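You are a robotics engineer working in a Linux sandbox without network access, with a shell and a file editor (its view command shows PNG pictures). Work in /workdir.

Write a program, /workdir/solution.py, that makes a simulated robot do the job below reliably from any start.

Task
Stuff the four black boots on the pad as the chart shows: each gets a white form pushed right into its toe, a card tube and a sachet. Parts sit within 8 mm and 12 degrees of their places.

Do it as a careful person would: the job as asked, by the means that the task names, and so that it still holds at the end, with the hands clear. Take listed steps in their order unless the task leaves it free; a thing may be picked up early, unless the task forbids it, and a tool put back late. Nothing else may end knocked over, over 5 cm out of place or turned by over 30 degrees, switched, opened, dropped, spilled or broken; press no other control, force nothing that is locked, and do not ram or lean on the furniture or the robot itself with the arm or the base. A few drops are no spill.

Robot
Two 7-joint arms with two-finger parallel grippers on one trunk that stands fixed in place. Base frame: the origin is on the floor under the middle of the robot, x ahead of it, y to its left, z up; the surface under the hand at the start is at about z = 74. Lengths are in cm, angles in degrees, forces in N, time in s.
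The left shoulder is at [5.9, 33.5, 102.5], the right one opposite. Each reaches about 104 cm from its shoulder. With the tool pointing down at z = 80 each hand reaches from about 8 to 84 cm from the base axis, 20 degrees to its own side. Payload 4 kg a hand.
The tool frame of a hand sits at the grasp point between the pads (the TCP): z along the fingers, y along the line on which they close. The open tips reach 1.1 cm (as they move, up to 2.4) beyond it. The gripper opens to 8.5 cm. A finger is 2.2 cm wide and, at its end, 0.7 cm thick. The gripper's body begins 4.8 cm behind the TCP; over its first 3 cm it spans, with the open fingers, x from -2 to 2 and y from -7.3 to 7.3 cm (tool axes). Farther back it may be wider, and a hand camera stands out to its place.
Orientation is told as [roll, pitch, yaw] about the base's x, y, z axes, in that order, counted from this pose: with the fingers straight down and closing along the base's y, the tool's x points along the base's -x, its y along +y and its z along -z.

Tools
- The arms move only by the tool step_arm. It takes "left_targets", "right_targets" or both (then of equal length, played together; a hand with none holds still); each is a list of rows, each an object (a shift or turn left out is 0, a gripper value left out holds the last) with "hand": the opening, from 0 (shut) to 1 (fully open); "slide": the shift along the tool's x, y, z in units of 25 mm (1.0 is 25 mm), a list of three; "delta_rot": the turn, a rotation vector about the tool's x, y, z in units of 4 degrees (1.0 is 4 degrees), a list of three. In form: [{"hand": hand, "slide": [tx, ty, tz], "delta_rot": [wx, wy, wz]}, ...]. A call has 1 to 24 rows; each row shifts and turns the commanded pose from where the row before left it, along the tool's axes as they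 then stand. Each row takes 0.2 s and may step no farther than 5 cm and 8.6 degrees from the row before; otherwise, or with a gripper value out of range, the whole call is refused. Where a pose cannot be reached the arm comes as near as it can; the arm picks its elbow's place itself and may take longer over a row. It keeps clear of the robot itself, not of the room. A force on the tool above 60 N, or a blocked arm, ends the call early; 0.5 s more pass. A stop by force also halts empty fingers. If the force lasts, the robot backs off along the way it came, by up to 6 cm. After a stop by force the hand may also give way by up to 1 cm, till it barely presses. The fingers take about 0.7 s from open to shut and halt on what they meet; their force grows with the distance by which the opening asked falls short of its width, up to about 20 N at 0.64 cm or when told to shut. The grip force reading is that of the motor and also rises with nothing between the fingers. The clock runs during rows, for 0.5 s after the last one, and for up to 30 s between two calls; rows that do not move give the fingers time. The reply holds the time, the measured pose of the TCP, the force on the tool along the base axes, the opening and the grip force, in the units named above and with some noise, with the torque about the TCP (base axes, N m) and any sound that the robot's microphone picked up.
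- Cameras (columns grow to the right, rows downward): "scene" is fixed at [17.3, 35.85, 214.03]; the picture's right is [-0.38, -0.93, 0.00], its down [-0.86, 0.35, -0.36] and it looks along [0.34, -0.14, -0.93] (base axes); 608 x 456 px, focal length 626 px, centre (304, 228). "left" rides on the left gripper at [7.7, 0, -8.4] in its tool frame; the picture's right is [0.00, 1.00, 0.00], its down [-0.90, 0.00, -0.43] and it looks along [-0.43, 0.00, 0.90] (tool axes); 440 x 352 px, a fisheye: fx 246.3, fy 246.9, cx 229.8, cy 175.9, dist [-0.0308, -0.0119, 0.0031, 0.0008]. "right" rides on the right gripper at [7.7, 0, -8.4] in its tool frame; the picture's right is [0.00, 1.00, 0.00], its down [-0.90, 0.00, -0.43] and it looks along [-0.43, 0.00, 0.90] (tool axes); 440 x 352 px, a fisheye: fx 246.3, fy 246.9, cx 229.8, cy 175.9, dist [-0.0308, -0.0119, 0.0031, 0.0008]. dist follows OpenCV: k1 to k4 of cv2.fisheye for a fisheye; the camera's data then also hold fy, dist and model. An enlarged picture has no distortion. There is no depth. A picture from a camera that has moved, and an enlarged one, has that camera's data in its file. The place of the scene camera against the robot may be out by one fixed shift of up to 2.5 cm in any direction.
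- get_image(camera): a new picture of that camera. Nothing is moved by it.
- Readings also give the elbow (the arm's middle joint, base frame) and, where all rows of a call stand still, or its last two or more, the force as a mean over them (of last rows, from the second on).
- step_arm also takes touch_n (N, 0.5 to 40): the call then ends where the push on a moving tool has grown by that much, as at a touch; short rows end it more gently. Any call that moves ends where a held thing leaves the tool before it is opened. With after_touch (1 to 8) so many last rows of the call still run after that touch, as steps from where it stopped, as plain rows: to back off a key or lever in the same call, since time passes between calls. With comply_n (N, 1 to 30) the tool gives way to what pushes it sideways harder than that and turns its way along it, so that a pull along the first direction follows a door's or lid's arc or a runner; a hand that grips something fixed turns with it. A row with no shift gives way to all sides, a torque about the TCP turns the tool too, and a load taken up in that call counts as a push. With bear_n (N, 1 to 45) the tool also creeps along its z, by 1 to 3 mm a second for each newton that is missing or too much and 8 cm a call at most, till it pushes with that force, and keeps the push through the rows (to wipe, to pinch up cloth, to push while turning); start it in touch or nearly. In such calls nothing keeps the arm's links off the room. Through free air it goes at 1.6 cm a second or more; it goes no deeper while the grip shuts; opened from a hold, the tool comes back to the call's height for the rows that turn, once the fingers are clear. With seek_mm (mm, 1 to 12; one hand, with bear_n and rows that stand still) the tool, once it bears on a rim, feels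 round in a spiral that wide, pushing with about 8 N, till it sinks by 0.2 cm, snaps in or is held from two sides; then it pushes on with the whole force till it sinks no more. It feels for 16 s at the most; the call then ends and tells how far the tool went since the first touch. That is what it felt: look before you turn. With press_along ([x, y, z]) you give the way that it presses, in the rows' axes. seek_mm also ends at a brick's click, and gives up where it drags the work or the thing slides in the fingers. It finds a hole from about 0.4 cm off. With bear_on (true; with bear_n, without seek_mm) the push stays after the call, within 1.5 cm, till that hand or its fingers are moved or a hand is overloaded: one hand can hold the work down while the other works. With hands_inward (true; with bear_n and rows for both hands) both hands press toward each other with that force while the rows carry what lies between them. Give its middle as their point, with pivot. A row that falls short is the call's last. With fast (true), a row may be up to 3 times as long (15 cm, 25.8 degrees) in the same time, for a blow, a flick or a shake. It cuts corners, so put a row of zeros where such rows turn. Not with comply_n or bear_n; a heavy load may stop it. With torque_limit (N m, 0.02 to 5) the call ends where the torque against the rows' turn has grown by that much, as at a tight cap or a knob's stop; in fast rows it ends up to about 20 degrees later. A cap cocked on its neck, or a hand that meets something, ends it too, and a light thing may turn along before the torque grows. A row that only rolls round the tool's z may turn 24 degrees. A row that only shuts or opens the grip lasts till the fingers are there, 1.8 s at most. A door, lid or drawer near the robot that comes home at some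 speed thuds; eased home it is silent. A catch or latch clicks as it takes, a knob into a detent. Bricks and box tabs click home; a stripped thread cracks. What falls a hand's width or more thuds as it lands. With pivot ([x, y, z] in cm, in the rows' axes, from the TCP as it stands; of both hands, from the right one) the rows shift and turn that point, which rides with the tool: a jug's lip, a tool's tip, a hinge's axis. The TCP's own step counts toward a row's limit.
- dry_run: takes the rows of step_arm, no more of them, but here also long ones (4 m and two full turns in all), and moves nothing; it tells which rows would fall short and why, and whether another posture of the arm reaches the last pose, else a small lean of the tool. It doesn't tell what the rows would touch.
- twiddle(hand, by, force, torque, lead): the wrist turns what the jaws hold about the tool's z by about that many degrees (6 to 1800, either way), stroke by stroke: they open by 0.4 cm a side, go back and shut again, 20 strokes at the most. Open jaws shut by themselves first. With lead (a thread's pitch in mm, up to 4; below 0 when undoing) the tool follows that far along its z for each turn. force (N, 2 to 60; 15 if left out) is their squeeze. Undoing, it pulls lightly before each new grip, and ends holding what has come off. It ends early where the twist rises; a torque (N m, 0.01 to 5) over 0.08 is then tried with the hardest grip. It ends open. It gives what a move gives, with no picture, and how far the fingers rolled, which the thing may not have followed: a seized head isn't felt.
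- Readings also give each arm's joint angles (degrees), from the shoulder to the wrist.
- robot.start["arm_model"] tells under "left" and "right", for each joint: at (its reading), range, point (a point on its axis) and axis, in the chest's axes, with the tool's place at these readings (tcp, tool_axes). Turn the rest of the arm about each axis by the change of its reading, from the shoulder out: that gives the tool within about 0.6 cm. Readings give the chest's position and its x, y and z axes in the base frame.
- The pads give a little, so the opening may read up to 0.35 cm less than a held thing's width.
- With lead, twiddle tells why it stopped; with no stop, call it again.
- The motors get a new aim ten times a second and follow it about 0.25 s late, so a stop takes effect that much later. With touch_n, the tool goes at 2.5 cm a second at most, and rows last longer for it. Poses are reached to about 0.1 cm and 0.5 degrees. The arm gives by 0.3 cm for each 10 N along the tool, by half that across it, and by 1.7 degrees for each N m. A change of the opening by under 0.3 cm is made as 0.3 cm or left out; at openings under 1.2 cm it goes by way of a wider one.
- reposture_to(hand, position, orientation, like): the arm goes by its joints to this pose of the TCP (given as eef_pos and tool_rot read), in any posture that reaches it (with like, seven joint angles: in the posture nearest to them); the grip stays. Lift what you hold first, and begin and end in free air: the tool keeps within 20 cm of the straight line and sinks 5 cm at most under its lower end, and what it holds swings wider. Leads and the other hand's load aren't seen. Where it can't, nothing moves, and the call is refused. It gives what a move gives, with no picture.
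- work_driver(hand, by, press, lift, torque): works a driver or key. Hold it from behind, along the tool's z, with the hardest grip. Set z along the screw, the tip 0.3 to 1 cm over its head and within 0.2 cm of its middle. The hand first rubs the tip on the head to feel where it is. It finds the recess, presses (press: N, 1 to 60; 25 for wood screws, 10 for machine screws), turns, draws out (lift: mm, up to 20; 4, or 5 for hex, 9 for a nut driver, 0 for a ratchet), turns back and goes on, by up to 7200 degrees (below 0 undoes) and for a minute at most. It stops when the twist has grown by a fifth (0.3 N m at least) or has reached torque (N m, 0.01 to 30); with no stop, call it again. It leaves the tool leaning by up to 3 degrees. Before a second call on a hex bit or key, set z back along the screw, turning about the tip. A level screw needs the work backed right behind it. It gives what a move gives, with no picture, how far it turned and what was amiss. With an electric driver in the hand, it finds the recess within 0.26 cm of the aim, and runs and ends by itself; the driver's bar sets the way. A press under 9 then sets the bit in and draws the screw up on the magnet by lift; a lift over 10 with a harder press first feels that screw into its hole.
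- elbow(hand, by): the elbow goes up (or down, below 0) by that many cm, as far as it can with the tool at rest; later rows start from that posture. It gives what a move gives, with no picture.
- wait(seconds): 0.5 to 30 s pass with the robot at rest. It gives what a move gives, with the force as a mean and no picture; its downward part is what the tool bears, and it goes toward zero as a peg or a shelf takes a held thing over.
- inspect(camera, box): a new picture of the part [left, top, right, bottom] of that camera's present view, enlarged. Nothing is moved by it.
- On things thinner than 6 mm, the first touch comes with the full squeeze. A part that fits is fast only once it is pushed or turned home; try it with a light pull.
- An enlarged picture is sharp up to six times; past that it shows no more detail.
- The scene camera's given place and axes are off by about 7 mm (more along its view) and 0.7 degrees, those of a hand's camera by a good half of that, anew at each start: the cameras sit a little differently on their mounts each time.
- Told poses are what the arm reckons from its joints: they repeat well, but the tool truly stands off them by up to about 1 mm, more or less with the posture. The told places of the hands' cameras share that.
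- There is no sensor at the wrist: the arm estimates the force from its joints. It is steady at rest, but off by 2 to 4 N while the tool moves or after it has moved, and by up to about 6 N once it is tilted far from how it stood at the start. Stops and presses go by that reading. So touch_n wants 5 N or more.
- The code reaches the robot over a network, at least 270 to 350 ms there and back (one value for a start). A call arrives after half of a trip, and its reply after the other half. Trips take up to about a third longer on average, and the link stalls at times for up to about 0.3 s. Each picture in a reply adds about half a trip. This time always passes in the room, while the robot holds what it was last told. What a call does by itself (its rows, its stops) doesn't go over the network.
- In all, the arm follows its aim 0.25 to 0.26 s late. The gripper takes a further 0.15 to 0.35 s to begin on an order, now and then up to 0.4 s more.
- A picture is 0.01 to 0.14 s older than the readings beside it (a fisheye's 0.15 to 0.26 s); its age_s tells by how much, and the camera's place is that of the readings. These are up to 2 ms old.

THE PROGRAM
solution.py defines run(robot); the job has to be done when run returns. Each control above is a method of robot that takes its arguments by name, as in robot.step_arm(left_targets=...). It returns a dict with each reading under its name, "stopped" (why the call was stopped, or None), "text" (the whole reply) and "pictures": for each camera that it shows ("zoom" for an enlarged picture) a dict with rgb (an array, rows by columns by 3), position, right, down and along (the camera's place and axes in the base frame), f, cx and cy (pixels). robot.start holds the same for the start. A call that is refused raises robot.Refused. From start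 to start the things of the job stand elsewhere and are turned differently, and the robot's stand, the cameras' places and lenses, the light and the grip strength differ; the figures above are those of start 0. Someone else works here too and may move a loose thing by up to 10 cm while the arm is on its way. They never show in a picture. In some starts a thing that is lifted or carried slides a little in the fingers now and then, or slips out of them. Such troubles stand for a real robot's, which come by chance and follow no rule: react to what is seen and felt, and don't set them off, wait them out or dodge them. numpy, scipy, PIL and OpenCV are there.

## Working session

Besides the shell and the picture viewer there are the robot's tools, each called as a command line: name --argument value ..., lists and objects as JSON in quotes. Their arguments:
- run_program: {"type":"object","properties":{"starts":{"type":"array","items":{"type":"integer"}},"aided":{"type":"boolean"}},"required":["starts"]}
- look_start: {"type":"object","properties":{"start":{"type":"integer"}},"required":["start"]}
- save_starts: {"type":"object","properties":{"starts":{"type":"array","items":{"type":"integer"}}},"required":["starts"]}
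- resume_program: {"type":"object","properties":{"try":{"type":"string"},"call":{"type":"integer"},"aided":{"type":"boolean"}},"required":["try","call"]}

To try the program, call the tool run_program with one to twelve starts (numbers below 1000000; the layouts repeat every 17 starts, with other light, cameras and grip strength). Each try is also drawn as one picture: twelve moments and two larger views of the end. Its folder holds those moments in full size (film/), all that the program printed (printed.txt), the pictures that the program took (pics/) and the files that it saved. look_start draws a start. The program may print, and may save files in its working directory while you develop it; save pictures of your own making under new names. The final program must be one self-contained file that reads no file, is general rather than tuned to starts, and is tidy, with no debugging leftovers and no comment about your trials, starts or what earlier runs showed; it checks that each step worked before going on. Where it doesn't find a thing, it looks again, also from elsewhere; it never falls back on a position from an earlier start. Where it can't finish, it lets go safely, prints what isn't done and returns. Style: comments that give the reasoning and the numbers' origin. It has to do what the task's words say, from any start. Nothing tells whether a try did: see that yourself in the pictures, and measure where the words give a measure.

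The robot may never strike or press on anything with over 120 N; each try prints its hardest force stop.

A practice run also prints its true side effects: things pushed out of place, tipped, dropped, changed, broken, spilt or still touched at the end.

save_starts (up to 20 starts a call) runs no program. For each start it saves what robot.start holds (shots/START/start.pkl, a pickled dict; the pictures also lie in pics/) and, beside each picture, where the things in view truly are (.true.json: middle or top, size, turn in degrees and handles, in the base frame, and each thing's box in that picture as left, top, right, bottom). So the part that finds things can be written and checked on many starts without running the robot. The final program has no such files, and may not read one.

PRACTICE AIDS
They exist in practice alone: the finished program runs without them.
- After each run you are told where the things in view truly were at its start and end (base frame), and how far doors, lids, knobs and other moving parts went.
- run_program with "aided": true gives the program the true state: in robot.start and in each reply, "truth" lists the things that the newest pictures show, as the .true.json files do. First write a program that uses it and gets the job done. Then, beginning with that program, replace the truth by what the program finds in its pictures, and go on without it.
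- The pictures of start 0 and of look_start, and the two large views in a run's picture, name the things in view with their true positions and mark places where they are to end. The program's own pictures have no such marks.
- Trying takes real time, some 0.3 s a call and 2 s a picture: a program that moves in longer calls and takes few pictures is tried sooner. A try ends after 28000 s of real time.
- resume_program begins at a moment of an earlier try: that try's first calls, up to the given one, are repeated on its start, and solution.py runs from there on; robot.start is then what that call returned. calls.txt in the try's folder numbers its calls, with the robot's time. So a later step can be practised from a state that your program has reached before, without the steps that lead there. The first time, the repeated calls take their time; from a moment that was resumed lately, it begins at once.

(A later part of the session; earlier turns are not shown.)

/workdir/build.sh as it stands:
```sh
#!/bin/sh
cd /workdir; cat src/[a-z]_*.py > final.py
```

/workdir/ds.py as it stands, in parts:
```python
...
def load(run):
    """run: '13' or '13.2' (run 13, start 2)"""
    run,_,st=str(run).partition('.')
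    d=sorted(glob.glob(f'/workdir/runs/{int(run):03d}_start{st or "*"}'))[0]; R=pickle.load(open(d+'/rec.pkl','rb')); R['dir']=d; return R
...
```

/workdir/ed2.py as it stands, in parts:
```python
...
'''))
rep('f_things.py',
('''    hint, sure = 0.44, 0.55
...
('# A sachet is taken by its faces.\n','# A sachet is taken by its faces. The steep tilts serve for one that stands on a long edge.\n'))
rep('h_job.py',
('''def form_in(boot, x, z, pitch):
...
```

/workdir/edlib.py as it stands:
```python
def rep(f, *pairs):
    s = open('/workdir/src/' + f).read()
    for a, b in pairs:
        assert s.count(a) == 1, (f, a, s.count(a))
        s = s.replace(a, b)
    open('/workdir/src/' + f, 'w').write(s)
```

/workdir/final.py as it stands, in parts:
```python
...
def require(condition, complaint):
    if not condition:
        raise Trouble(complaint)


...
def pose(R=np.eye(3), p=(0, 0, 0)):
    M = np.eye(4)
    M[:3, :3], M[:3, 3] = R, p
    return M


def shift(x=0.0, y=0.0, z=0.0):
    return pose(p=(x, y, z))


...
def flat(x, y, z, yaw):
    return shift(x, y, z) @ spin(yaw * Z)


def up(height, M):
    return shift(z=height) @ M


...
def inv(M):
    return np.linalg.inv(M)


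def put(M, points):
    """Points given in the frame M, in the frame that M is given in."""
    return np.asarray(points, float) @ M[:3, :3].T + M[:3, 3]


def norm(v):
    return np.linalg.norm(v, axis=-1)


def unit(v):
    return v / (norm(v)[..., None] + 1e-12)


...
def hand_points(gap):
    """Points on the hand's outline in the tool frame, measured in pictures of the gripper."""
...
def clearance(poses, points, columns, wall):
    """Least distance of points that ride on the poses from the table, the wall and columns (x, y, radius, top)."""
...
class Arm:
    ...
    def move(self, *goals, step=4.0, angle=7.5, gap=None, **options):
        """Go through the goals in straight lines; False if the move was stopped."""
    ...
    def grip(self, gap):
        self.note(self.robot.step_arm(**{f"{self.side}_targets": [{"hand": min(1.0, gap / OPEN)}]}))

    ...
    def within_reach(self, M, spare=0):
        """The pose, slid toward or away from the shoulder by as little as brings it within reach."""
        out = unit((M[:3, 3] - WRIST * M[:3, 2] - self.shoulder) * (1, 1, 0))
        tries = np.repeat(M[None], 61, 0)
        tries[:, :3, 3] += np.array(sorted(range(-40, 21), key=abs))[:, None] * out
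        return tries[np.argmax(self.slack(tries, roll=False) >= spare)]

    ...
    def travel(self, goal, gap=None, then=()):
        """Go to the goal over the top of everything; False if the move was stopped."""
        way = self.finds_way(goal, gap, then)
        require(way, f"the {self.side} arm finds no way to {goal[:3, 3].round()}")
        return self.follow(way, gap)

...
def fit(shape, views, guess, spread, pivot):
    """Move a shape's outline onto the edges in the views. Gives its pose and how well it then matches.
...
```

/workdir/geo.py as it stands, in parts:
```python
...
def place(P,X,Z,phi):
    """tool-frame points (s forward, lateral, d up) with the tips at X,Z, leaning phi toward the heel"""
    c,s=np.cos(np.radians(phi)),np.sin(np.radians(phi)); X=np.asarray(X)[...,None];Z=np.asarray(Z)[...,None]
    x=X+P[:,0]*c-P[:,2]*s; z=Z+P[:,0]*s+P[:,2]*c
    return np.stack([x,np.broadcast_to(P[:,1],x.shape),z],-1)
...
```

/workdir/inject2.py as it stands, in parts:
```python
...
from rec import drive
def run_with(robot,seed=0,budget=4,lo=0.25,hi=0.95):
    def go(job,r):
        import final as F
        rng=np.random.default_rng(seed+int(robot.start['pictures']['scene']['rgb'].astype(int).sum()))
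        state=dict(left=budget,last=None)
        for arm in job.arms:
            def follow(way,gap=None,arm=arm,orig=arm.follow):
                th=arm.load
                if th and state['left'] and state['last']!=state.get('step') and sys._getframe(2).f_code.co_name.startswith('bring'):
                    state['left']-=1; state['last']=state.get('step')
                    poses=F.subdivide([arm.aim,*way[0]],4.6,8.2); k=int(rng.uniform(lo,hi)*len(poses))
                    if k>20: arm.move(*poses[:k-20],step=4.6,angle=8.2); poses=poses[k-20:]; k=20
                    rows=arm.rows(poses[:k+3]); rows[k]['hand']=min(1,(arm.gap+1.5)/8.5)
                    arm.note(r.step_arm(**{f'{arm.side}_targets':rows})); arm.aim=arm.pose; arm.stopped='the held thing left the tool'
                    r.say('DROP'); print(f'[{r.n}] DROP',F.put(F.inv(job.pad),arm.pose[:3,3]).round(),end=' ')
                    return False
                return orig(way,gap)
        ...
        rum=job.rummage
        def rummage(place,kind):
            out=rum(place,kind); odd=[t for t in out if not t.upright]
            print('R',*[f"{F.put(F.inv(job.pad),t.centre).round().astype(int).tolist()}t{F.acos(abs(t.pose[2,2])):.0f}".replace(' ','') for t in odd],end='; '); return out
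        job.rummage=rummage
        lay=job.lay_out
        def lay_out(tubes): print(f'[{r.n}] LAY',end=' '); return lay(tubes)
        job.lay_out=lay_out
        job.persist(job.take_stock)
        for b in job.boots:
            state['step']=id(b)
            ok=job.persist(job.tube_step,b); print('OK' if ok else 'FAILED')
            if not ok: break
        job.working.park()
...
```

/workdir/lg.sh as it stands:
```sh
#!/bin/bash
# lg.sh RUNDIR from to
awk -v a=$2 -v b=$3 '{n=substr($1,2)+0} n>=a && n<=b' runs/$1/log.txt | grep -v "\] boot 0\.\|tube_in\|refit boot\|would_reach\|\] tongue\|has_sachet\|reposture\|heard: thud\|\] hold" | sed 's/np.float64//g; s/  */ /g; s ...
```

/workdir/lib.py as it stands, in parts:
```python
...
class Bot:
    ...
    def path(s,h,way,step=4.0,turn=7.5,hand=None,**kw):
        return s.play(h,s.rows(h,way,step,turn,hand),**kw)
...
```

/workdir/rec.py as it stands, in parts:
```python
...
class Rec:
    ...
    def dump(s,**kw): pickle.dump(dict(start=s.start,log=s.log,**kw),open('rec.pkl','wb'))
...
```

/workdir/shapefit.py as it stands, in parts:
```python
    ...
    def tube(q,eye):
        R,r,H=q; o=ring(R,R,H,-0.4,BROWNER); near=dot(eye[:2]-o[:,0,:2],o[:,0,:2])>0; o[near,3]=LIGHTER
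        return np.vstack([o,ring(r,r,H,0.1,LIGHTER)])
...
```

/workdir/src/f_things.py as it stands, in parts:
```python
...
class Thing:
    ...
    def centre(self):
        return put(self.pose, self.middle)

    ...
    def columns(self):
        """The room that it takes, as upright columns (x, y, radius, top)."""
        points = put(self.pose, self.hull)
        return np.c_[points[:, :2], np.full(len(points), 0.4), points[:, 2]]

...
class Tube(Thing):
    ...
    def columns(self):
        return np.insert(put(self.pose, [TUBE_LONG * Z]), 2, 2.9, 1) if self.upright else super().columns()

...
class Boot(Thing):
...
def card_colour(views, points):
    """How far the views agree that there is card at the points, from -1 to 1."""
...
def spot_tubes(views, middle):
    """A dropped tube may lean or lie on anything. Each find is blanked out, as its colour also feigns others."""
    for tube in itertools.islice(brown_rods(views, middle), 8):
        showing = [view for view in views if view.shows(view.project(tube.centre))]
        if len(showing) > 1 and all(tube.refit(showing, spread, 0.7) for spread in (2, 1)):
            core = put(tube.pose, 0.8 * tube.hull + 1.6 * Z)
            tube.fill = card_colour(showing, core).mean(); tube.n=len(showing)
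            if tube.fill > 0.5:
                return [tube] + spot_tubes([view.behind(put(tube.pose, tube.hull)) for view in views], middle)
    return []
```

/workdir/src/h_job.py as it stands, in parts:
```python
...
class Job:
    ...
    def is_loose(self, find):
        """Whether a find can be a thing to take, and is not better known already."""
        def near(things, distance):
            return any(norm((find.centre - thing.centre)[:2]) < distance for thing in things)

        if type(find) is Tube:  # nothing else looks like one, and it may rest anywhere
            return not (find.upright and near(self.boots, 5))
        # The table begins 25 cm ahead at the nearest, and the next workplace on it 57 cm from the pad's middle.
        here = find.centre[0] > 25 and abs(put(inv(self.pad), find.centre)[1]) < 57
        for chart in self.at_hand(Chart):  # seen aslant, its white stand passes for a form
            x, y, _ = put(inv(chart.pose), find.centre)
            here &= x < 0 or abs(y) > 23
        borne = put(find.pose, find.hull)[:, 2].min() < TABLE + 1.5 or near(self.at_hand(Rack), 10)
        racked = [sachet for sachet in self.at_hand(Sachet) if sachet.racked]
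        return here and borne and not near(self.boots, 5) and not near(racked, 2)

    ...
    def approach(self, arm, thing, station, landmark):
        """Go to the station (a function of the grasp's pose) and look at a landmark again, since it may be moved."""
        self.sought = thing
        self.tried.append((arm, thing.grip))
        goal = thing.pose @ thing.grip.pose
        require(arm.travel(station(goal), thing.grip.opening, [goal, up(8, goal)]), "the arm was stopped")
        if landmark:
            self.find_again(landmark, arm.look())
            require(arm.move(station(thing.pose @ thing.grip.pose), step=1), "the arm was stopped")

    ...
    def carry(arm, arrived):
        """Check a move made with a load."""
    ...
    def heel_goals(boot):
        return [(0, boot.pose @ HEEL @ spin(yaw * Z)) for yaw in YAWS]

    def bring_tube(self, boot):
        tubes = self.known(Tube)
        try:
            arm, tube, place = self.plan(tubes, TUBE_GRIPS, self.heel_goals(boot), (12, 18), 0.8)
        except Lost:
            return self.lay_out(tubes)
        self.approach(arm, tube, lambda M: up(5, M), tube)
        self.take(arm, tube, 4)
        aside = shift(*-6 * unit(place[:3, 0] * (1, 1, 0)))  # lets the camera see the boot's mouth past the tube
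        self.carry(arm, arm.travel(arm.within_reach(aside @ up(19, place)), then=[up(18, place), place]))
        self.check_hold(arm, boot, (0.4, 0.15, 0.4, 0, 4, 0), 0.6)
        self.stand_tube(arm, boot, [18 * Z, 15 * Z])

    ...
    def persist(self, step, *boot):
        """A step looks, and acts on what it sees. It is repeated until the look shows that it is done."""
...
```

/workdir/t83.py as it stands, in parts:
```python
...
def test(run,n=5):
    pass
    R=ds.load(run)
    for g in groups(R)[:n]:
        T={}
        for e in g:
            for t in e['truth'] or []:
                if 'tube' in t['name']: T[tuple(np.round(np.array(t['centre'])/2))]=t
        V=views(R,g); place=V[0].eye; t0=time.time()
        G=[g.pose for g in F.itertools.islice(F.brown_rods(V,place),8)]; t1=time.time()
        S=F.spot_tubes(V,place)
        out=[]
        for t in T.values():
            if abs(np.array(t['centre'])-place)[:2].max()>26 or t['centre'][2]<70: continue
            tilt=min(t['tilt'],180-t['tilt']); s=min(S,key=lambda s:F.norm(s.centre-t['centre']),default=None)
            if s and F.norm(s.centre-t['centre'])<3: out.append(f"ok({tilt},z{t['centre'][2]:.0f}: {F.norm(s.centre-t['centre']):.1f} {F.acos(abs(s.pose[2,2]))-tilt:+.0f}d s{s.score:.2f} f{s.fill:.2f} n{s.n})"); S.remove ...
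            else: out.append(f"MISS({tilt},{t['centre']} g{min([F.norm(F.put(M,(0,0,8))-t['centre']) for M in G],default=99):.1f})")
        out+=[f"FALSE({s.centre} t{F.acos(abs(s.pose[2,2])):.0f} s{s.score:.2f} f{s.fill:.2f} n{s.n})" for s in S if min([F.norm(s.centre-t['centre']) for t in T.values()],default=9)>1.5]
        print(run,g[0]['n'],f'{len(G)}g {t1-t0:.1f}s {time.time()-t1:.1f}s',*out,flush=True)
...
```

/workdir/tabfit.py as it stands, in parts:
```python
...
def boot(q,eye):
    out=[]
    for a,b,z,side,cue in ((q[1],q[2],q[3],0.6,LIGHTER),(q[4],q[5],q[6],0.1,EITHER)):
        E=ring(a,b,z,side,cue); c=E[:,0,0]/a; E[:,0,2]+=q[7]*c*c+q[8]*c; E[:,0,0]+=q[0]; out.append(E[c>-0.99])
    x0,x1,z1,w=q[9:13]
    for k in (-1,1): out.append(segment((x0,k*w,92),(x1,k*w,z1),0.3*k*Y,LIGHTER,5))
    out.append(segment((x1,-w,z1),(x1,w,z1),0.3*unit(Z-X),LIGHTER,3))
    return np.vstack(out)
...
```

View /workdir/runs/073_start16/film/09_987s.png

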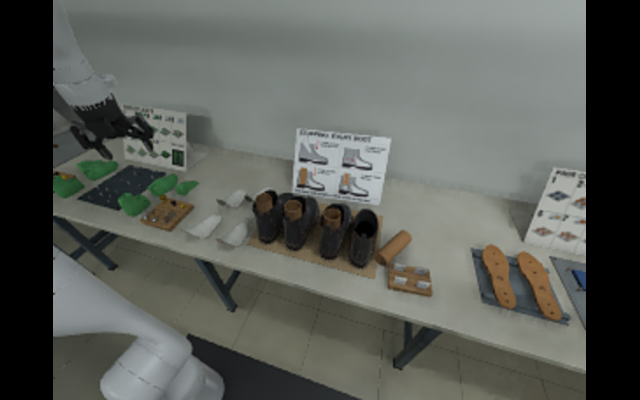

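```bash
cd /workdir && cat > t85.py <<'E'
import ds,numpy as np,final as F,glob,pickle,collections
np.set_printoptions(suppress=True,precision=0,linewidth=200)
rows=[]
for f in sorted(glob.glob('runs/0[5-7]*/rec.pkl')):
    try: R=pickle.load(open(f,'rb'))
    except Exception: continue
    for e in R['log']:
        if e['name']!='step_arm': continue
        r=e['read']
        for s,o in (('left',1),('right',-1)):
            if s+'_elbow' not in r: continue
            M=F.pose(F.Rotation.from_euler('xyz',r[s+'_tool_rot'],degrees=True).as_matrix(),r[s+'_eef_pos'])@F.DOWN
            w=F.put(M,-31*F.Z); el=np.array(r[s+'_elbow'])
            az=np.degrees(np.arctan2(o*w[1]-33.3,w[0]-5.9))
            rows.append((f[5:-8],e['n'],e['tag'],s,az,np.hypot(o*w[1]-33.3,w[0]-5.9),w[2],el[0],o*el[1],el[2]))
print(len(rows))
pickle.dump(rows,open('elb.pkl','wb'))
near=sorted(rows,key=lambda r:np.hypot(np.hypot(r[7],max(r[8],0)),r[9]-102))
seen=set()
for r in near:
    if (r[0],r[2]) in seen: continue
    seen.add((r[0],r[2])); print(r[:4],np.array(r[4:]))
    if len(seen)>25: break
by=collections.defaultdict(list)
for r in rows: by[r[2],r[3]].append(r[4])
for k,v in sorted(by.items(),key=lambda kv:min(kv[1]))[:25]: print(k,len(v),np.percentile(v,(0,1,5,50)))
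E
python t85.py
```

```text
26194
('073_start14', 148, 'tube_step.lay_out', 'left') [-53.  51.  96.   6.  -9. 105.]
('073_start14', 149, 'let_go.grip', 'left') [-53.  51.  96.   6.  -9. 105.]
('066_start0', 1047, 'known.rummage', 'left') [-62.  64. 106.   8.  -9. 105.]
('073_start16', 89, 'recover.rummage', 'left') [-80.  29. 120.  -2.  -7.  93.]
('067_start16', 227, 'recover.rummage', 'left') [-61.  65. 106.  10.  -9. 100.]
('067_start16', 654, 'known.rummage', 'left') [-58.  61. 106.   9.  -9. 108.]
('073_start16', 421, 'bring_tube.approach', 'left') [-60.  53. 107.   2.  -8. 112.]
('073_start16', 422, 'recover', 'left') [-62.  52. 112.  -1.  -7. 114.]
('073_start5', 110, 'tube_step.lay_out', 'left') [-59.  64.  93.  12.  -9. 104.]
('073_start5', 111, 'let_go.grip', 'left') [-59.  64.  93.  12.  -9. 105.]
('073_start14', 368, 'bring_tube.approach', 'left') [-78.  71. 106.  10.  -8. 112.]
('066_start5', 238, 'recover.rummage', 'left') [-58.  69. 106.  16.  -8. 104.]
('073_start14', 370, 'recover', 'left') [-80.  71. 111.   9.  -7. 116.]
('067_start10', 737, 'known.rummage', 'left') [-52.  59. 106.  13.  -7. 113.]
('073_start5', 258, 'recover.rummage', 'left') [-67.  69. 120.  12.  -7. 115.]
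('053_start13', 352, 'bring_sachet.take', 'left') [-79.  56.  95.   5.  -6. 119.]
('053_start13', 353, 'take.grip', 'left') [-79.  56.  95.   5.  -6. 119.]
('054_start15', 364, 'recover.rummage', 'right') [-75.  64. 106.   6.  -5. 120.]
('054_start2', 593, 'recover.rummage', 'right') [-75.  62. 106.   5.  -5. 122.]
('073_start14', 373, 'park.unwind', 'left') [-80.  69. 117.   8.  -5. 121.]
('052_start10', 474, 'recover', 'left') [-63.  57. 113.   5.  -5. 122.]
('052_start10', 475, 'let_go.grip', 'left') [-63.  57. 113.   5.  -5. 122.]
('067_start9', 583, 'known.rummage', 'right') [-34.  28. 106.  12.  -6. 119.]
('052_start10', 464, 'take.grip', 'left') [-62.  58. 112.   6.  -4. 122.]
('052_start10', 463, 'bring_sachet.take', 'left') [-62.  58. 112.   6.  -4. 122.]
('052_start2', 472, 'sachet_step.bring_sachet', 'right') [-79.  65. 112.   5.  -4. 122.]
('recover.rummage', 'left') 1199 [-136.  -80.  -36.   42.]
('known.rummage', 'right') 3314 [-133.  -96.  -50.   42.]
('rummage.unwind', 'right') 486 [-133. -126.  -48.   31.]
('recover.rummage', 'right') 1199 [-127.  -96.  -86.    2.]
('known.rummage', 'left') 3314 [-123. -105.  -70.   42.]
('rummage.unwind', 'left') 486 [-123.  -89.  -51.   42.]
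('take.grip', 'left') 388 [-94. -76. -59.  42.]
('bring_sachet.take', 'left') 159 [-94. -85. -76.  42.]
('bring_sachet.approach', 'left') 263 [-94. -85. -75.  42.]
('lay_out.rummage', 'right') 88 [-90. -80. -73. -16.]
('tube_step.bring_tube', 'right') 248 [-89. -85. -81.  42.]
('park.unwind', 'left') 628 [-89. -77.  -1.  42.]
('bring_tube.stand_tube', 'right') 522 [-83. -79. -76. -44.]
('bring_tube.approach', 'right') 693 [-82. -70. -23.  42.]
('take.grip', 'right') 388 [-81. -65. -37.  42.]
('bring_tube.take', 'right') 421 [-81. -70. -25.  42.]
('recover', 'left') 331 [-80. -76. -67. -11.]
('sachet_step.bring_sachet', 'right') 244 [-79. -79. -60. -19.]
('let_go.grip', 'right') 283 [-79. -78. -71.  42.]
('bring_tube.approach', 'left') 693 [-79. -75. -62.  41.]
('recover', 'right') 331 [-78. -73. -61.  42.]
('bring_tube.take', 'left') 421 [-76. -67. -57.  27.]
('let_go.grip', 'left') 283 [-76. -64. -49.  24.]
('recover.grip', 'right') 105 [-75. -72. -59.  42.]
('tube_step.bring_tube', 'left') 248 [-75. -68. -51.  39.]
```

```bash
cd /workdir && ./build.sh; cat > t84.py <<'E'
import ds,numpy as np,final as F
np.set_printoptions(suppress=True,precision=2,linewidth=200)
R=ds.load('73.16')
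e=[e for e in R['log'] if e['n']==421][0]; r=e['read']; s='left'
M=F.pose(F.Rotation.from_euler('xyz',r[s+'_tool_rot'],degrees=True).as_matrix(),r[s+'_eef_pos'])@F.DOWN
print(M)
B=[F.Boot(F.flat(*t['centre'][:2],0,t['yaw'])) for t in R['start']['truth'] if 'black boot' in t['name']]
for dz in (0,-3,-5,-7,-12):
    print(dz,[round(F.clearance([F.up(dz,M)],F.hand_points(8),b.columns(),200),2) for b in B])
for n in (412,427):
  e=[e for e in R['log'] if e['n']==n][0]
  for t in e['truth']: print(n,t['name'],t['centre'],t['yaw'],t['tilt'])
E
python t84.py; ./lg.sh 073_start16 368 398 260;  ./lg.sh 073_start16 429 470 260 | grep -v "refit tube 0.[0-3]\|stops so far"; grep -l "force on the tool" runs/0[4-7]*/log.txt; grep -h "hardest" runs/07*/log.txt | sed 's/.*said//' | sort | uniq -c
```

```text
[[-0.52  0.36  0.77 56.53]
 [ 0.75  0.63  0.22 -5.33]
 [-0.41  0.69 -0.59 88.68]
 [ 0.    0.    0.    1.  ]]
0 [np.float64(10.23), np.float64(10.23), np.float64(10.23), np.float64(0.2)]
-3 [np.float64(7.23), np.float64(7.23), np.float64(7.23), np.float64(0.05)]
-5 [np.float64(5.23), np.float64(5.23), np.float64(5.23), np.float64(-0.21)]
-7 [np.float64(3.23), np.float64(3.23), np.float64(3.23), np.float64(-0.21)]
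-12 [np.float64(-1.77), np.float64(-1.77), np.float64(-1.77), np.float64(-1.77)]
412 marked boot pad [64.7, 21.0, 74.2] -90.0 0
412 left black boot [64.6, 39.2, 84.2] 0.0 0
412 right black boot [64.6, 28.0, 84.2] 0.0 0
412 left black boot [64.6, 14.0, 84.2] 0.0 0
412 right black boot [64.6, 2.8, 84.2] 0.0 0
412 white shoe form [51.0, 51.2, 78.9] 1.0 3
412 card tube [62.5, -8.8, 76.9] -122.0 89
412 silica gel sachet [49.3, -11.7, 77.1] -85.0 0
412 white shoe form [50.9, 65.6, 78.9] -4.0 3
412 card tube [56.5, 28.0, 85.7] 170.0 1
412 silica gel sachet [49.9, -18.8, 77.1] -85.0 0
412 white shoe form [74.1, 52.2, 78.9] -7.0 3
412 card tube [56.7, 39.3, 85.7] -2.0 2
412 silica gel sachet [54.2, -11.2, 77.1] -85.0 0
412 white shoe form [68.8, 63.2, 78.9] 1.0 3
412 card tube [56.7, 14.1, 85.7] 55.0 178
[368] took tube right gap 5.47 tilt 35
[370] DROP
[370] PRINT Trouble: the tube slipped out.
[392] refit tube 0.62 [62.72 -8.73 76.93] 41.6 err [0.22 0.07] yaw -122.0 tilt 89
[392] refit tube 0.62 [62.71 -8.73 76.94] 43.1 err [0.21 0.07] yaw -122.0 tilt 89
[392] refit tube 0.28 [65.97 -43.61 77. ] -6.3 err [3.47 -34.81] yaw -122.0 tilt 89
[392] refit tube 0.27 [66.97 -40.61 80. ] -6.3 err [4.47 -31.81] yaw -122.0 tilt 89
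[392] refit tube 0.28 [61.97 -43.61 77. ] -6.3 err [-0.53 -34.81] yaw -122.0 tilt 89
[392] refit tube 0.29 [62.97 -40.61 80. ] -6.3 err [0.47 -31.81] yaw -122.0 tilt 89
[392] refit tube 0.30 [64.97 -38.61 83. ] -6.3 err [2.47 -29.81] yaw -122.0 tilt 89
[392] refit tube 0.31 [57.97 -43.61 77. ] -6.3 err [-4.53 -34.81] yaw -122.0 tilt 89
[392] refit tube 0.22 [69.97 -43.61 77. ] -6.3 err [7.47 -34.81] yaw -122.0 tilt 89
[392] refit tube 0.20 [68.97 -38.61 83. ] -6.3 err [6.47 -29.81] yaw -122.0 tilt 89
[392] rummage [66.97 -10.61 93.47] tube[62.7 -8.7 76.9]0.62[1. -0.09 0.03]
[446] refit tube 0.61 [62.61 -8.74 76.89] 46.6 err [0.11 0.06] yaw -122.0 tilt 89
[446] refit tube 0.61 [62.61 -8.74 76.89] 45.5 err [0.11 0.06] yaw -122.0 tilt 89
[446] rummage [62.71 -8.73 76.94] tube[62.6 -8.7 76.9]0.61[0.99 -0.11 0.03]
[453] refit tube 0.62 [62.68 -8.79 76.89] 68.7 err [0.18 0.01] yaw -122.0 tilt 89
[453] refit tube 0.62 [62.68 -8.79 76.89] 68.7 err [0.18 0.01] yaw -122.0 tilt 89
[457] took tube right gap 5.47 tilt 20
runs/042_start52/log.txt
runs/042_start54/log.txt
runs/042_start58/log.txt
runs/042_start60/log.txt
runs/042_start66/log.txt
runs/051_start12/log.txt
runs/051_start7/log.txt
runs/052_start10/log.txt
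runs/053_start13/log.txt
runs/053_start2/log.txt
runs/054_start2/log.txt
runs/054_start8/log.txt
runs/066_start0/log.txt
runs/066_start12/log.txt
runs/066_start14/log.txt
runs/066_start3/log.txt
runs/066_start5/log.txt
runs/066_start6/log.txt
runs/066_start8/log.txt
runs/067_start10/log.txt
runs/067_start7/log.txt
runs/073_start0/log.txt
runs/073_start14/log.txt
runs/073_start16/log.txt
     56 : ['stops so far: 1, the hardest at 80 N']Traceback (most recent call last):
  File "/workdir/t84.py", line 12, in <module>
    for t in e['truth']: print(n,t['name'],t['centre'],t['yaw'],t['tilt'])
             ~^^^^^^^^^
TypeError: 'NoneType' object is not iterable
```

```bash
cd /workdir && grep -H "force on the tool" runs/06[67]*/log.txt runs/07*/log.txt | cut -c6-200; echo; for s in 0 1 5 6 9 14; do echo == $s; cut -c1-700 runs/073_start$s/printed.txt; done
```

```text
066_start0/log.txt:[93] form_step.push_form stopped: stopped in row 15 (left hand): the force on the tool changed by as much as was asked; the 
066_start0/log.txt:[178] form_step.push_form stopped: stopped in row 15 (left hand): the force on the tool changed by as much as was asked; the 
066_start0/log.txt:[286] bring_tube.stand_tube stopped: stopped in row 6 (left hand): the force on the tool changed by as much as was asked; the c
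066_start12/log.txt:[128] form_step.push_form stopped: stopped in row 15 (left hand): the force on the tool changed by as much as was asked; the 
066_start12/log.txt:[192] form_step.push_form stopped: stopped in row 15 (left hand): the force on the tool changed by as much as was asked; the 
066_start12/log.txt:[223] form_step.push_form stopped: stopped in row 15 (left hand): the force on the tool changed by as much as was asked; the 
066_start14/log.txt:[178] form_step.push_form stopped: stopped in row 15 (left hand): the force on the tool changed by as much as was asked; the 
066_start3/log.txt:[124] form_step.push_form stopped: stopped in row 15 (left hand): the force on the tool changed by as much as was asked; the 
066_start3/log.txt:[210] form_step.push_form stopped: stopped in row 15 (left hand): the force on the tool changed by as much as was asked; the 
066_start5/log.txt:[184] form_step.push_form stopped: stopped in row 15 (left hand): the force on the tool changed by as much as was asked; the 
066_start6/log.txt:[212] form_step.push_form stopped: stopped in row 17 (left hand): the force on the tool changed by as much as was asked; the 
066_start6/log.txt:[221] form_step.push_form stopped: stopped in row 17 (left hand): the force on the tool changed by as much as was asked; the 
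066_start8/log.txt:[148] form_step.push_form stopped: stopped in row 15 (left hand): the force on the tool changed by as much as was asked; the 
066_start8/log.txt:[210] form_step.push_form stopped: stopped in row 15 (left hand): the force on the tool changed by as much as was asked; the 
067_start10/log.txt:[123] bring_tube.stand_tube stopped: stopped in row 6 (left hand): the force on the tool changed by as much as was asked; the c
067_start10/log.txt:[176] bring_tube.stand_tube stopped: stopped in row 7 (left hand): the force on the tool changed by as much as was asked; the c
067_start10/log.txt:[223] bring_tube.stand_tube stopped: stopped in row 7 (left hand): the force on the tool changed by as much as was asked; the c
067_start10/log.txt:[269] bring_tube.stand_tube stopped: stopped in row 20 (left hand): the force on the tool changed by as much as was asked; the 
067_start10/log.txt:[308] on_mark.take stopped: stopped in row 9 (left hand): the force on the tool changed by as much as was asked; the c
067_start10/log.txt:[362] bring_tube.take stopped: stopped in row 9 (right hand): the force on the tool changed by as much as was asked; the 
067_start10/log.txt:[432] bring_tube.stand_tube stopped: stopped in row 24 (right hand): the force on the tool changed by as much as was asked; the
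067_start10/log.txt:[438] recover stopped: stopped in row 12 (right hand): the force on the tool changed by as much as was asked; the
067_start10/log.txt:[482] bring_tube.stand_tube stopped: stopped in row 24 (left hand): the force on the tool changed by as much as was asked; the 
067_start10/log.txt:[533] bring_tube.stand_tube stopped: stopped in row 24 (right hand): the force on the tool changed by as much as was asked; the
067_start10/log.txt:[539] recover stopped: stopped in row 13 (right hand): the force on the tool changed by as much as was asked; the
067_start10/log.txt:[605] on_mark.take stopped: stopped in row 9 (left hand): the force on the tool changed by as much as was asked; the c
067_start10/log.txt:[638] bring_tube.stand_tube stopped: stopped in row 3 (left hand): the force on the tool changed by as much as was asked; the c
067_start10/log.txt:[644] recover stopped: stopped in row 4 (left hand): the force on the tool changed by as much as was asked; the c
067_start7/log.txt:[378] bring_tube.take stopped: stopped in row 4 (left hand): the force on the tool changed by as much as was asked; the c
067_start7/log.txt:[408] bring_tube.take stopped: stopped in row 7 (left hand): the force on the tool changed by as much as was asked; the c
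067_start7/log.txt:[440] bring_tube.take stopped: stopped in row 4 (left hand): the force on the tool changed by as much as was asked; the c
067_start7/log.txt:[472] bring_tube.take stopped: stopped in row 7 (left hand): the force on the tool changed by as much as was asked; the c
067_start7/log.txt:[504] bring_tube.take stopped: stopped in row 4 (left hand): the force on the tool changed by as much as was asked; the c
067_start7/log.txt:[536] bring_tube.take stopped: stopped in row 7 (left hand): the force on the tool changed by as much as was asked; the c
067_start7/log.txt:[568] bring_tube.take stopped: stopped in row 4 (left hand): the force on the tool changed by as much as was asked; the c
067_start7/log.txt:[600] bring_tube.take stopped: stopped in row 6 (left hand): the force on the tool changed by as much as was asked; the c
067_start7/log.txt:[632] bring_tube.take stopped: stopped in row 7 (left hand): the force on the tool changed by as much as was asked; the c
067_start7/log.txt:[664] bring_tube.take stopped: stopped in row 5 (left hand): the force on the tool changed by as much as was asked; the c
073_start0/log.txt:[290] lay_out.take stopped: stopped in row 12 (left hand): the force on the tool changed by as much as was asked; the 
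073_start14/log.txt:[111] lay_out.take stopped: stopped in row 12 (left hand): the force on the tool changed by as much as was asked; the 
073_start16/log.txt:[421] bring_tube.approach stopped: stopped in row 7 (left hand): the force on the tool passed its limit at 80 N (the readings

== 0
[79] DROP [ -8.  -1. 113.] R [-8,-14,94]t70; [97] LAY R; OK
[171] DROP [ -6. -16. 113.] R; OK
[253] DROP [-14.  -5. 113.] R [18,-4,77]t89; [280] LAY [290] the hand met something. R [18,-4,77]t90; [313] LAY R [0,-79,75]t85; OK
[379] the tube is not where it was. R; R [7,-65,76]t52 [-2,-67,75]t89; [420] the tube is not where it was. R; [440] the tube is not where it was. R; R; R [4,-67,75]t89; [499] the tube is not where it was. R; R; R [5,-67,75]t88; [555] the tube is not where it was. R; FAILED
cpu 158 calls 575 t 1399.7
== 1
[79] DROP [ -8. -12. 113.] R; OK
[129] DROP [  2. -13. 113.] R; OK
R; R [3,-67,76]t88; [235] the tube is not where it was. R; R [-1,-67,76]t88; [286] the tube is not where it was. R; R; R [3,-67,76]t88; [355] the tube is not where it was. R; R [-1,-67,76]t88; [401] the tube is not where it was. R; R [1,-66,76]t81; [445] the tube is not where it was. R; FAILED
cpu 142 calls 465 t 1057.3
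== 5
[79] DROP [-11.  14. 113.] R [-8,14,94]t75; [97] LAY R; OK
[182] DROP [  4. -11. 113.] R [22,-31,77]t90; OK
[244] DROP [ 26. -41. 113.] R [22,-31,77]t89 [15,-54,77]t89 [7,-67,76]t70; OK
[293] the tube is not where it was. R; [306] LAY R; [351] DROP [-14. -18. 113.] R; R; R; R; R; R; R; R; R; [505] no tube was found. FAILED
cpu 118 calls 515 t 1138.5
== 6
[79] DROP [-14.  18. 113.] R; OK
[139] DROP [-11. -13. 113.] R [2,-13,88]t42; [161] LAY R; OK
[224] DROP [  9. -43. 113.] R [23,-57,77]t89 [1,-80,75]t89; OK
[269] the tube is not where it was. R; R [-6,-66,76]t78; [316] the tube is not where it was. R; R [-6,-66,76]t79; [363] the tube is not where it was. R; R; R; R; R; R; R; R; R; [518] no tube was found. FAILED
cpu 114 calls 528 t 1063.3
== 9
[80] DROP [ -3.  -3. 113.] R; OK
[135] DROP [-14.  10. 113.] R [17,-28,77]t89; OK
[190] DROP [  7. -27. 104.] R [24,-23,77]t90; OK
R [-3,-67,75]t82; [270] the tube is not where it was. R; R [-2,-67,75]t84; [317] the tube is not where it was. R; R [-3,-67,75]t82; [366] the tube is not where it was. R; R [-3,-66,75]t80; [411] the tube is not where it was. R; R [-3,-67,75]t82; [457] the tube is not where it was. R; FAILED
cpu 129 calls 479 t 959.9
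== 14
[79] DROP [-12.  11. 113.] R [-8,-6,94]t90; [106] LAY [111] the hand met something. R [-8,-6,94]t90; [137] LAY R [3,-65,77]t83; OK
[219] DROP [-14.   7. 113.] R; OK
[274] DROP [ 26. -24. 113.] R [34,-32,77]t89; [302] the tube is not where it was. R; OK
R [-2,-67,76]t88; [369] the tube is not where it was. R; R [-2,-67,76]t88; [422] the tube is not where it was. R; R [-2,-67,76]t89; [466] the tube is not where it was. R; R [-2,-67,76]t87; [511] the tube is not where it was. R; R [-2,-67,76]t88; [555] the tube is not where it was. R; FAILED
cpu 149 calls 573 t 1266.7
```

```bash
cd /workdir && cat > t86.py <<'E'
"""dev: where the tubes truly were at each look"""
import ds,sys,numpy as np,final as F
for run in sys.argv[1:]:
    R=ds.load(run); pad=[t for t in R['start']['truth'] if 'pad' in t['name']][0]; P=F.inv(F.flat(*pad['centre'][:2],0,pad['yaw']+90))
    last={}
    print('==',run)
    for e in R['log']:
        for t in e['truth'] or []:
            if 'tube' in t['name']:
                c=F.put(P,t['centre']); tilt=min(t['tilt'],180-t['tilt'])
                if (tilt>10 or c[2]<80) and c[2]<97:
                    k=tuple(np.round(c/2))
                    if k not in last: print('  ',e['n'],e['tag'][:22],c.round(1),tilt,t['yaw'])
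                    last[k]=1
E
python t86.py 73.0 73.1 73.5 73.6 73.9 73.14
```

```text
== 73.0
   84 recover.rummage [ -8.2 -14.3  94.1] 71 -90.0
   180 recover.rummage [-21.4 -16.3   2.7] 90 -89.0
   261 recover.rummage [17.9 -3.8 76.7] 90 -176.0
== 73.1
   134 recover.rummage [10.6  0.7 79.4] 70 -47.0
== 73.5
   84 recover.rummage [-8.6 13.7 94.1] 76 146.0
   187 recover.rummage [ 21.7 -31.   76.7] 90 40.0
   249 recover.rummage [ 15.  -54.   76.7] 90 -3.0
   356 recover.rummage [-36.4 -31.2   2.7] 90 136.0
== 73.6
   84 recover.rummage [-82.4  18.6   2.7] 90 -160.0
   147 recover.rummage [  1.5 -12.6  88.2] 42 67.0
   229 recover.rummage [ 23.  -56.6  76.7] 90 8.0
== 73.9
   85 recover.rummage [ 16.4 -28.3  76.8] 90 171.0
   113 bring_tube.check_hold [ 17.  -28.3  76.7] 90 171.0
   140 recover.rummage [-11.3  44.9   2.8] 90 -126.0
   199 recover.rummage [ 23.6 -23.6  76.7] 90 -166.0
== 73.14
   84 recover.rummage [-7.8 -6.5 93.7] 90 11.0
   224 recover.rummage [-21.3  31.4   2.7] 90 53.0
   279 recover.rummage [ 33.9 -32.4  76.7] 90 -137.0
```

```bash
cd /workdir && ./lg.sh 073_start14 274 345 200 | grep -v "refit tube 0.[012]"; echo;  ./lg.sh 073_start6 224 300 200 | grep -v "refit tube 0.[012]"; echo; ./lg.sh 073_start1 129 160 200 | grep -v "refit tube 0.[012]"; python ds.py 73.14 276-325 5 0.7
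```

```text
[274] DROP
[274] PRINT Trouble: the tube slipped out.
[295] refit tube 0.79 [82.55 -5.37 76.53] -156.7 err [-0.05 0.03] yaw -137.0 tilt 90
[295] refit tube 0.79 [82.55 -5.37 76.53] 101.5 err [-0.05 0.03] yaw -137.0 tilt 90
[295] refit tube 0.35 [52.85 -30.16 86. ] -6.3 err [-29.75 -24.76] yaw -137.0 tilt 90
[295] rummage [75.85 2.84 97.77] tube[82.5 -5.4 76.5]0.79[-1. 0.01 -0.01]
[302] PRINT Trouble: the tube is not where it was.
[315] refit tube 0.31 [46.58 -38.94 76. ] -6.3 err [-36.02 -33.54] yaw -137.0 tilt 90
[315] refit tube 0.31 [42.58 -38.94 76. ] -6.3 err [-40.02 -33.54] yaw -137.0 tilt 90
[315] refit tube 0.32 [42.58 -50.94 76. ] -6.3 err [-40.02 -45.54] yaw -137.0 tilt 90
[315] rummage [51.58 -37.94 77.34]
[324] refit tube 0.39 [82.79 -5.56 76.53] 44.6 err [0.19 -0.16] yaw -137.0 tilt 90
[324] refit tube 0.39 [82.85 -5.59 76.53] 44.6 err [0.25 -0.19] yaw -137.0 tilt 90
[328] took tube right gap 5.49 tilt 41

[224] DROP
[224] PRINT Trouble: the tube slipped out.
[238] refit tube 0.73 [77.5 -39.42 76.71] 8.3 err [-0.1 -0.02] yaw 8.0 tilt 90
[238] refit tube 0.72 [77.5 -39.42 76.71] 8.4 err [-0.1 -0.02] yaw 8.0 tilt 90
[238] refit tube 0.42 [56.11 -62.7 75.44] -78.8 err [-21.49 -23.3 ] yaw 8.0 tilt 90
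[238] refit tube 0.43 [56.04 -62.77 75.34] 65.3 err [-21.56 -23.37] yaw 8.0 tilt 90
[238] rummage [64.42 -27.37 97.74] tube[77.5 -39.4 76.7]0.72[-0.45 0.89 -0.02] tube[56. -62.8 75.3]0.43[-1. 0.05 0.01]
[245] bring_tube.approach said: ['right hand out of reach, approached as far as the arm can: row 1']
[246] refit tube 0.53 [77.65 -39.44 76.71] 24.9 err [0.05 -0.04] yaw 8.0 tilt 90
[246] refit tube 0.54 [77.65 -39.44 76.71] 24.9 err [0.05 -0.04] yaw 8.0 tilt 90
[250] took tube right gap 5.4 tilt 49
[269] PRINT Trouble: the tube is not where it was.
[281] rummage [56.04 -62.77 75.34]

[129] DROP
[129] PRINT Trouble: the tube slipped out.
[150] refit tube 0.74 [70.29 -25.42 82. ] 0.0 err [0.19 -0.02] yaw -46.0 tilt 0
[150] refit tube 0.74 [70.29 -25.42 82. ] 0.0 err [0.19 -0.02] yaw -46.0 tilt 0
[150] refit tube 0.34 [63.73 26.04 82. ] -6.3 err [-0.77 -1.16] yaw -47.0 tilt 110
[150] refit tube 0.31 [64.73 30.04 77. ] -6.3 err [0.23 2.84] yaw -47.0 tilt 110
[150] refit tube 0.33 [61.73 28.04 79. ] -6.3 err [-2.77 0.84] yaw -47.0 tilt 110
[150] rummage [60.73 6.04 97.9 ] tube[70.3 -25.4 82. ]0.74[0. 0. 1.]
```

View /workdir/v/a.png

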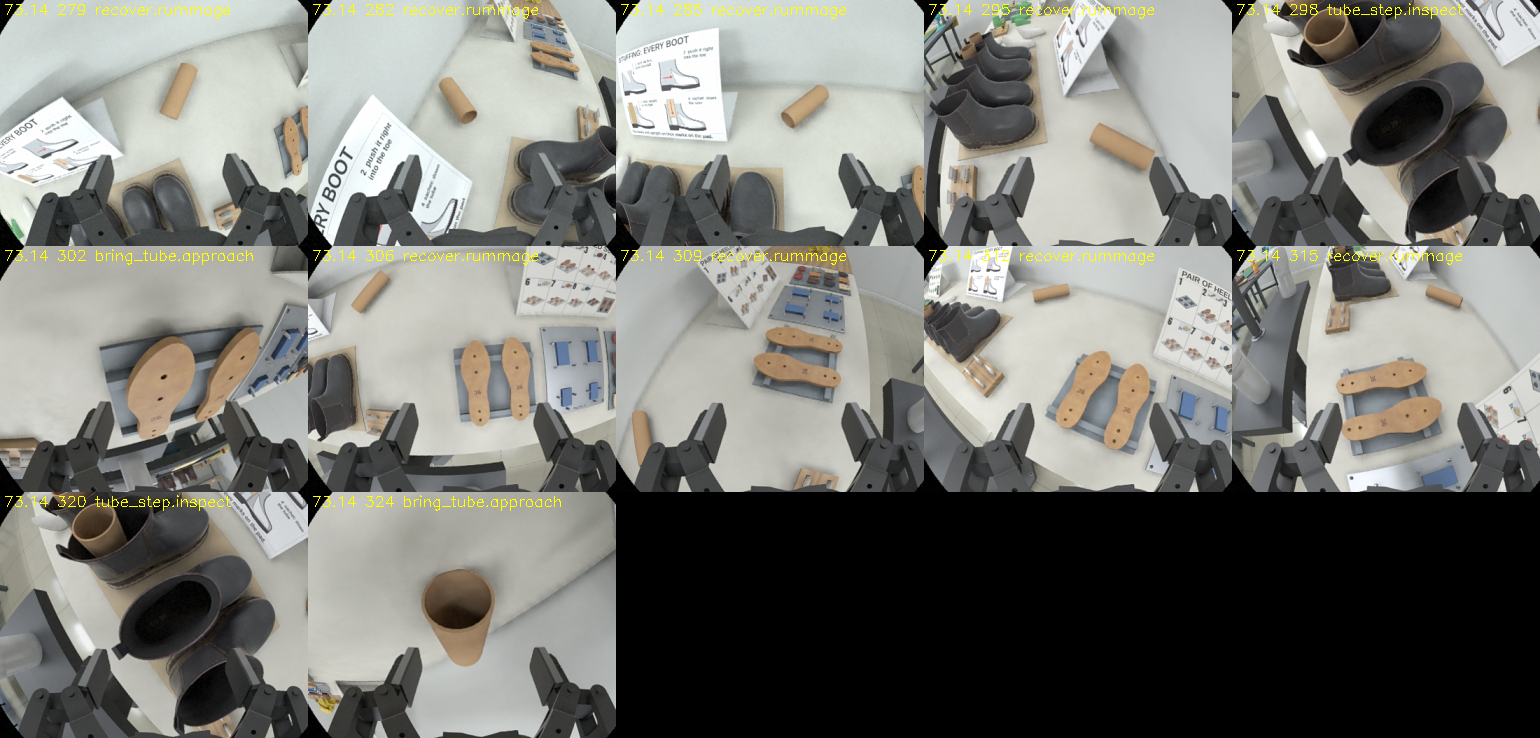

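```bash
cd /workdir && cat > ed3.py <<'E'
from edlib import rep
rep('f_things.py',
('''            core = put(tube.pose, 0.8 * tube.hull + 1.6 * Z)
            tube.fill = card_colour(showing, core).mean(); tube.n=len(showing)
            if tube.fill > 0.5:
''','''            core = put(tube.pose, 0.8 * tube.hull + 1.6 * Z)
            if card_colour(showing, core).mean() > 0.5 and (len(showing) > 2 or tube.score > tube.sure):
'''),
('''    """A dropped tube may lean or lie on anything. Each find is blanked out, as its colour also feigns others."""
''','''    """A dropped tube may lean or lie on anything, half hidden; so a weak match will do if three views show card there.

    Each find is blanked out, as its colour also feigns others along the lines of sight.
    """
'''))
rep('h_job.py',
('''        if type(find) is Tube:  # nothing else looks like one, and it may rest anywhere
            return not (find.upright and near(self.boots, 5))
        # The table begins 25 cm ahead at the nearest, and the next workplace on it 57 cm from the pad's middle.
        here = find.centre[0] > 25 and abs(put(inv(self.pad), find.centre)[1]) < 57
''','''        # The table begins 25 cm ahead at the nearest, and the next workplace on it 57 cm from the pad's middle.
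        here = find.centre[0] > 25 and abs(put(inv(self.pad), find.centre)[1]) < 57
        if type(find) is Tube:  # it may rest on anything, or roll next door; but the soles there make a weak match too
            return (here or find.score > find.sure) and not (find.upright and near(self.boots, 5))
'''),
('''        goal = thing.pose @ thing.grip.pose
        require(arm.travel(station(goal), thing.grip.opening, [goal, up(8, goal)]), "the arm was stopped")
''','''        goal, hand, room = thing.pose @ thing.grip.pose, hand_points(thing.grip.opening), self.columns(thing)
        # Where the hand comes within 1 cm of anything, it goes on slowly and by feel.
        height = next((z for z in range(25) if clearance([up(z, station(goal))], hand, room, self.wall) > 1), 0)
        require(arm.travel(up(height, station(goal)), thing.grip.opening, [goal, up(8, goal)]), "the arm was stopped")
        require(height == 0 or arm.move(station(goal), step=0.6, touch_n=8), "the hand met something")
'''),
('''self.heel_goals(boot), (12, 18), 0.8)''','''self.heel_goals(boot), (12, 19), 0.8)'''),
('''        aside = shift(*-6 * unit(place[:3, 0] * (1, 1, 0)))  # lets the camera see the boot's mouth past the tube
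        self.carry(arm, arm.travel(arm.within_reach(aside @ up(19, place)), then=[up(18, place), place]))
''','''        # It comes to the heel from over the toe: the table's edge is close behind the heels, and a tube rolls.
        above = up(19, place)
        self.carry(arm, arm.travel(arm.within_reach(shift(*12 * boot.pose[:3, 0]) @ above), then=[above, place]))
        self.carry(arm, arm.move(above, step=3))
'''),
('''[18 * Z, 15 * Z])''','''[18.5 * Z, 15 * Z])'''))
E
python ed3.py; ./build.sh
sed -i 's/ f{s.fill:.2f} n{s.n}//g' t83.py
python - <<'E'
import re
s=open('/workdir/inject2.py').read()
s=s.replace('''        job.persist(job.take_stock)
''','''        fit=F.fit
        def fit2(shape,views,guess,spread,pivot):
            out=fit(shape,views,guess,spread,pivot)
            if sys._getframe(1).f_code.co_name=='check_hold':
                sh=sys._getframe(1).f_locals['shown']; print(f'h({sh:.2f},{out[1]:.2f},{F.norm(out[0][:3,3]-guess[:3,3]):.1f})',end=' ')
            return out
        F.fit=fit2
        job.persist(job.take_stock)
''')
s=s.replace("def run_with(robot,seed=0,budget=4,lo=0.25,hi=0.95)","def run_with(robot,seed=0,budget=4,lo=0.3,hi=1.0)")
s=s.replace("k=int(rng.uniform(lo,hi)*len(poses))","k=int(rng.uniform(lo,hi)*len(poses)); poses+=[poses[-1]]*3")
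open('/workdir/inject2.py','w').write(s)
E
cat > solution.py <<'E'
import sys; sys.path.insert(0,'/workdir')
import inject2
def run(robot): inject2.run_with(robot,2)
E
```

```text
(no output)
```

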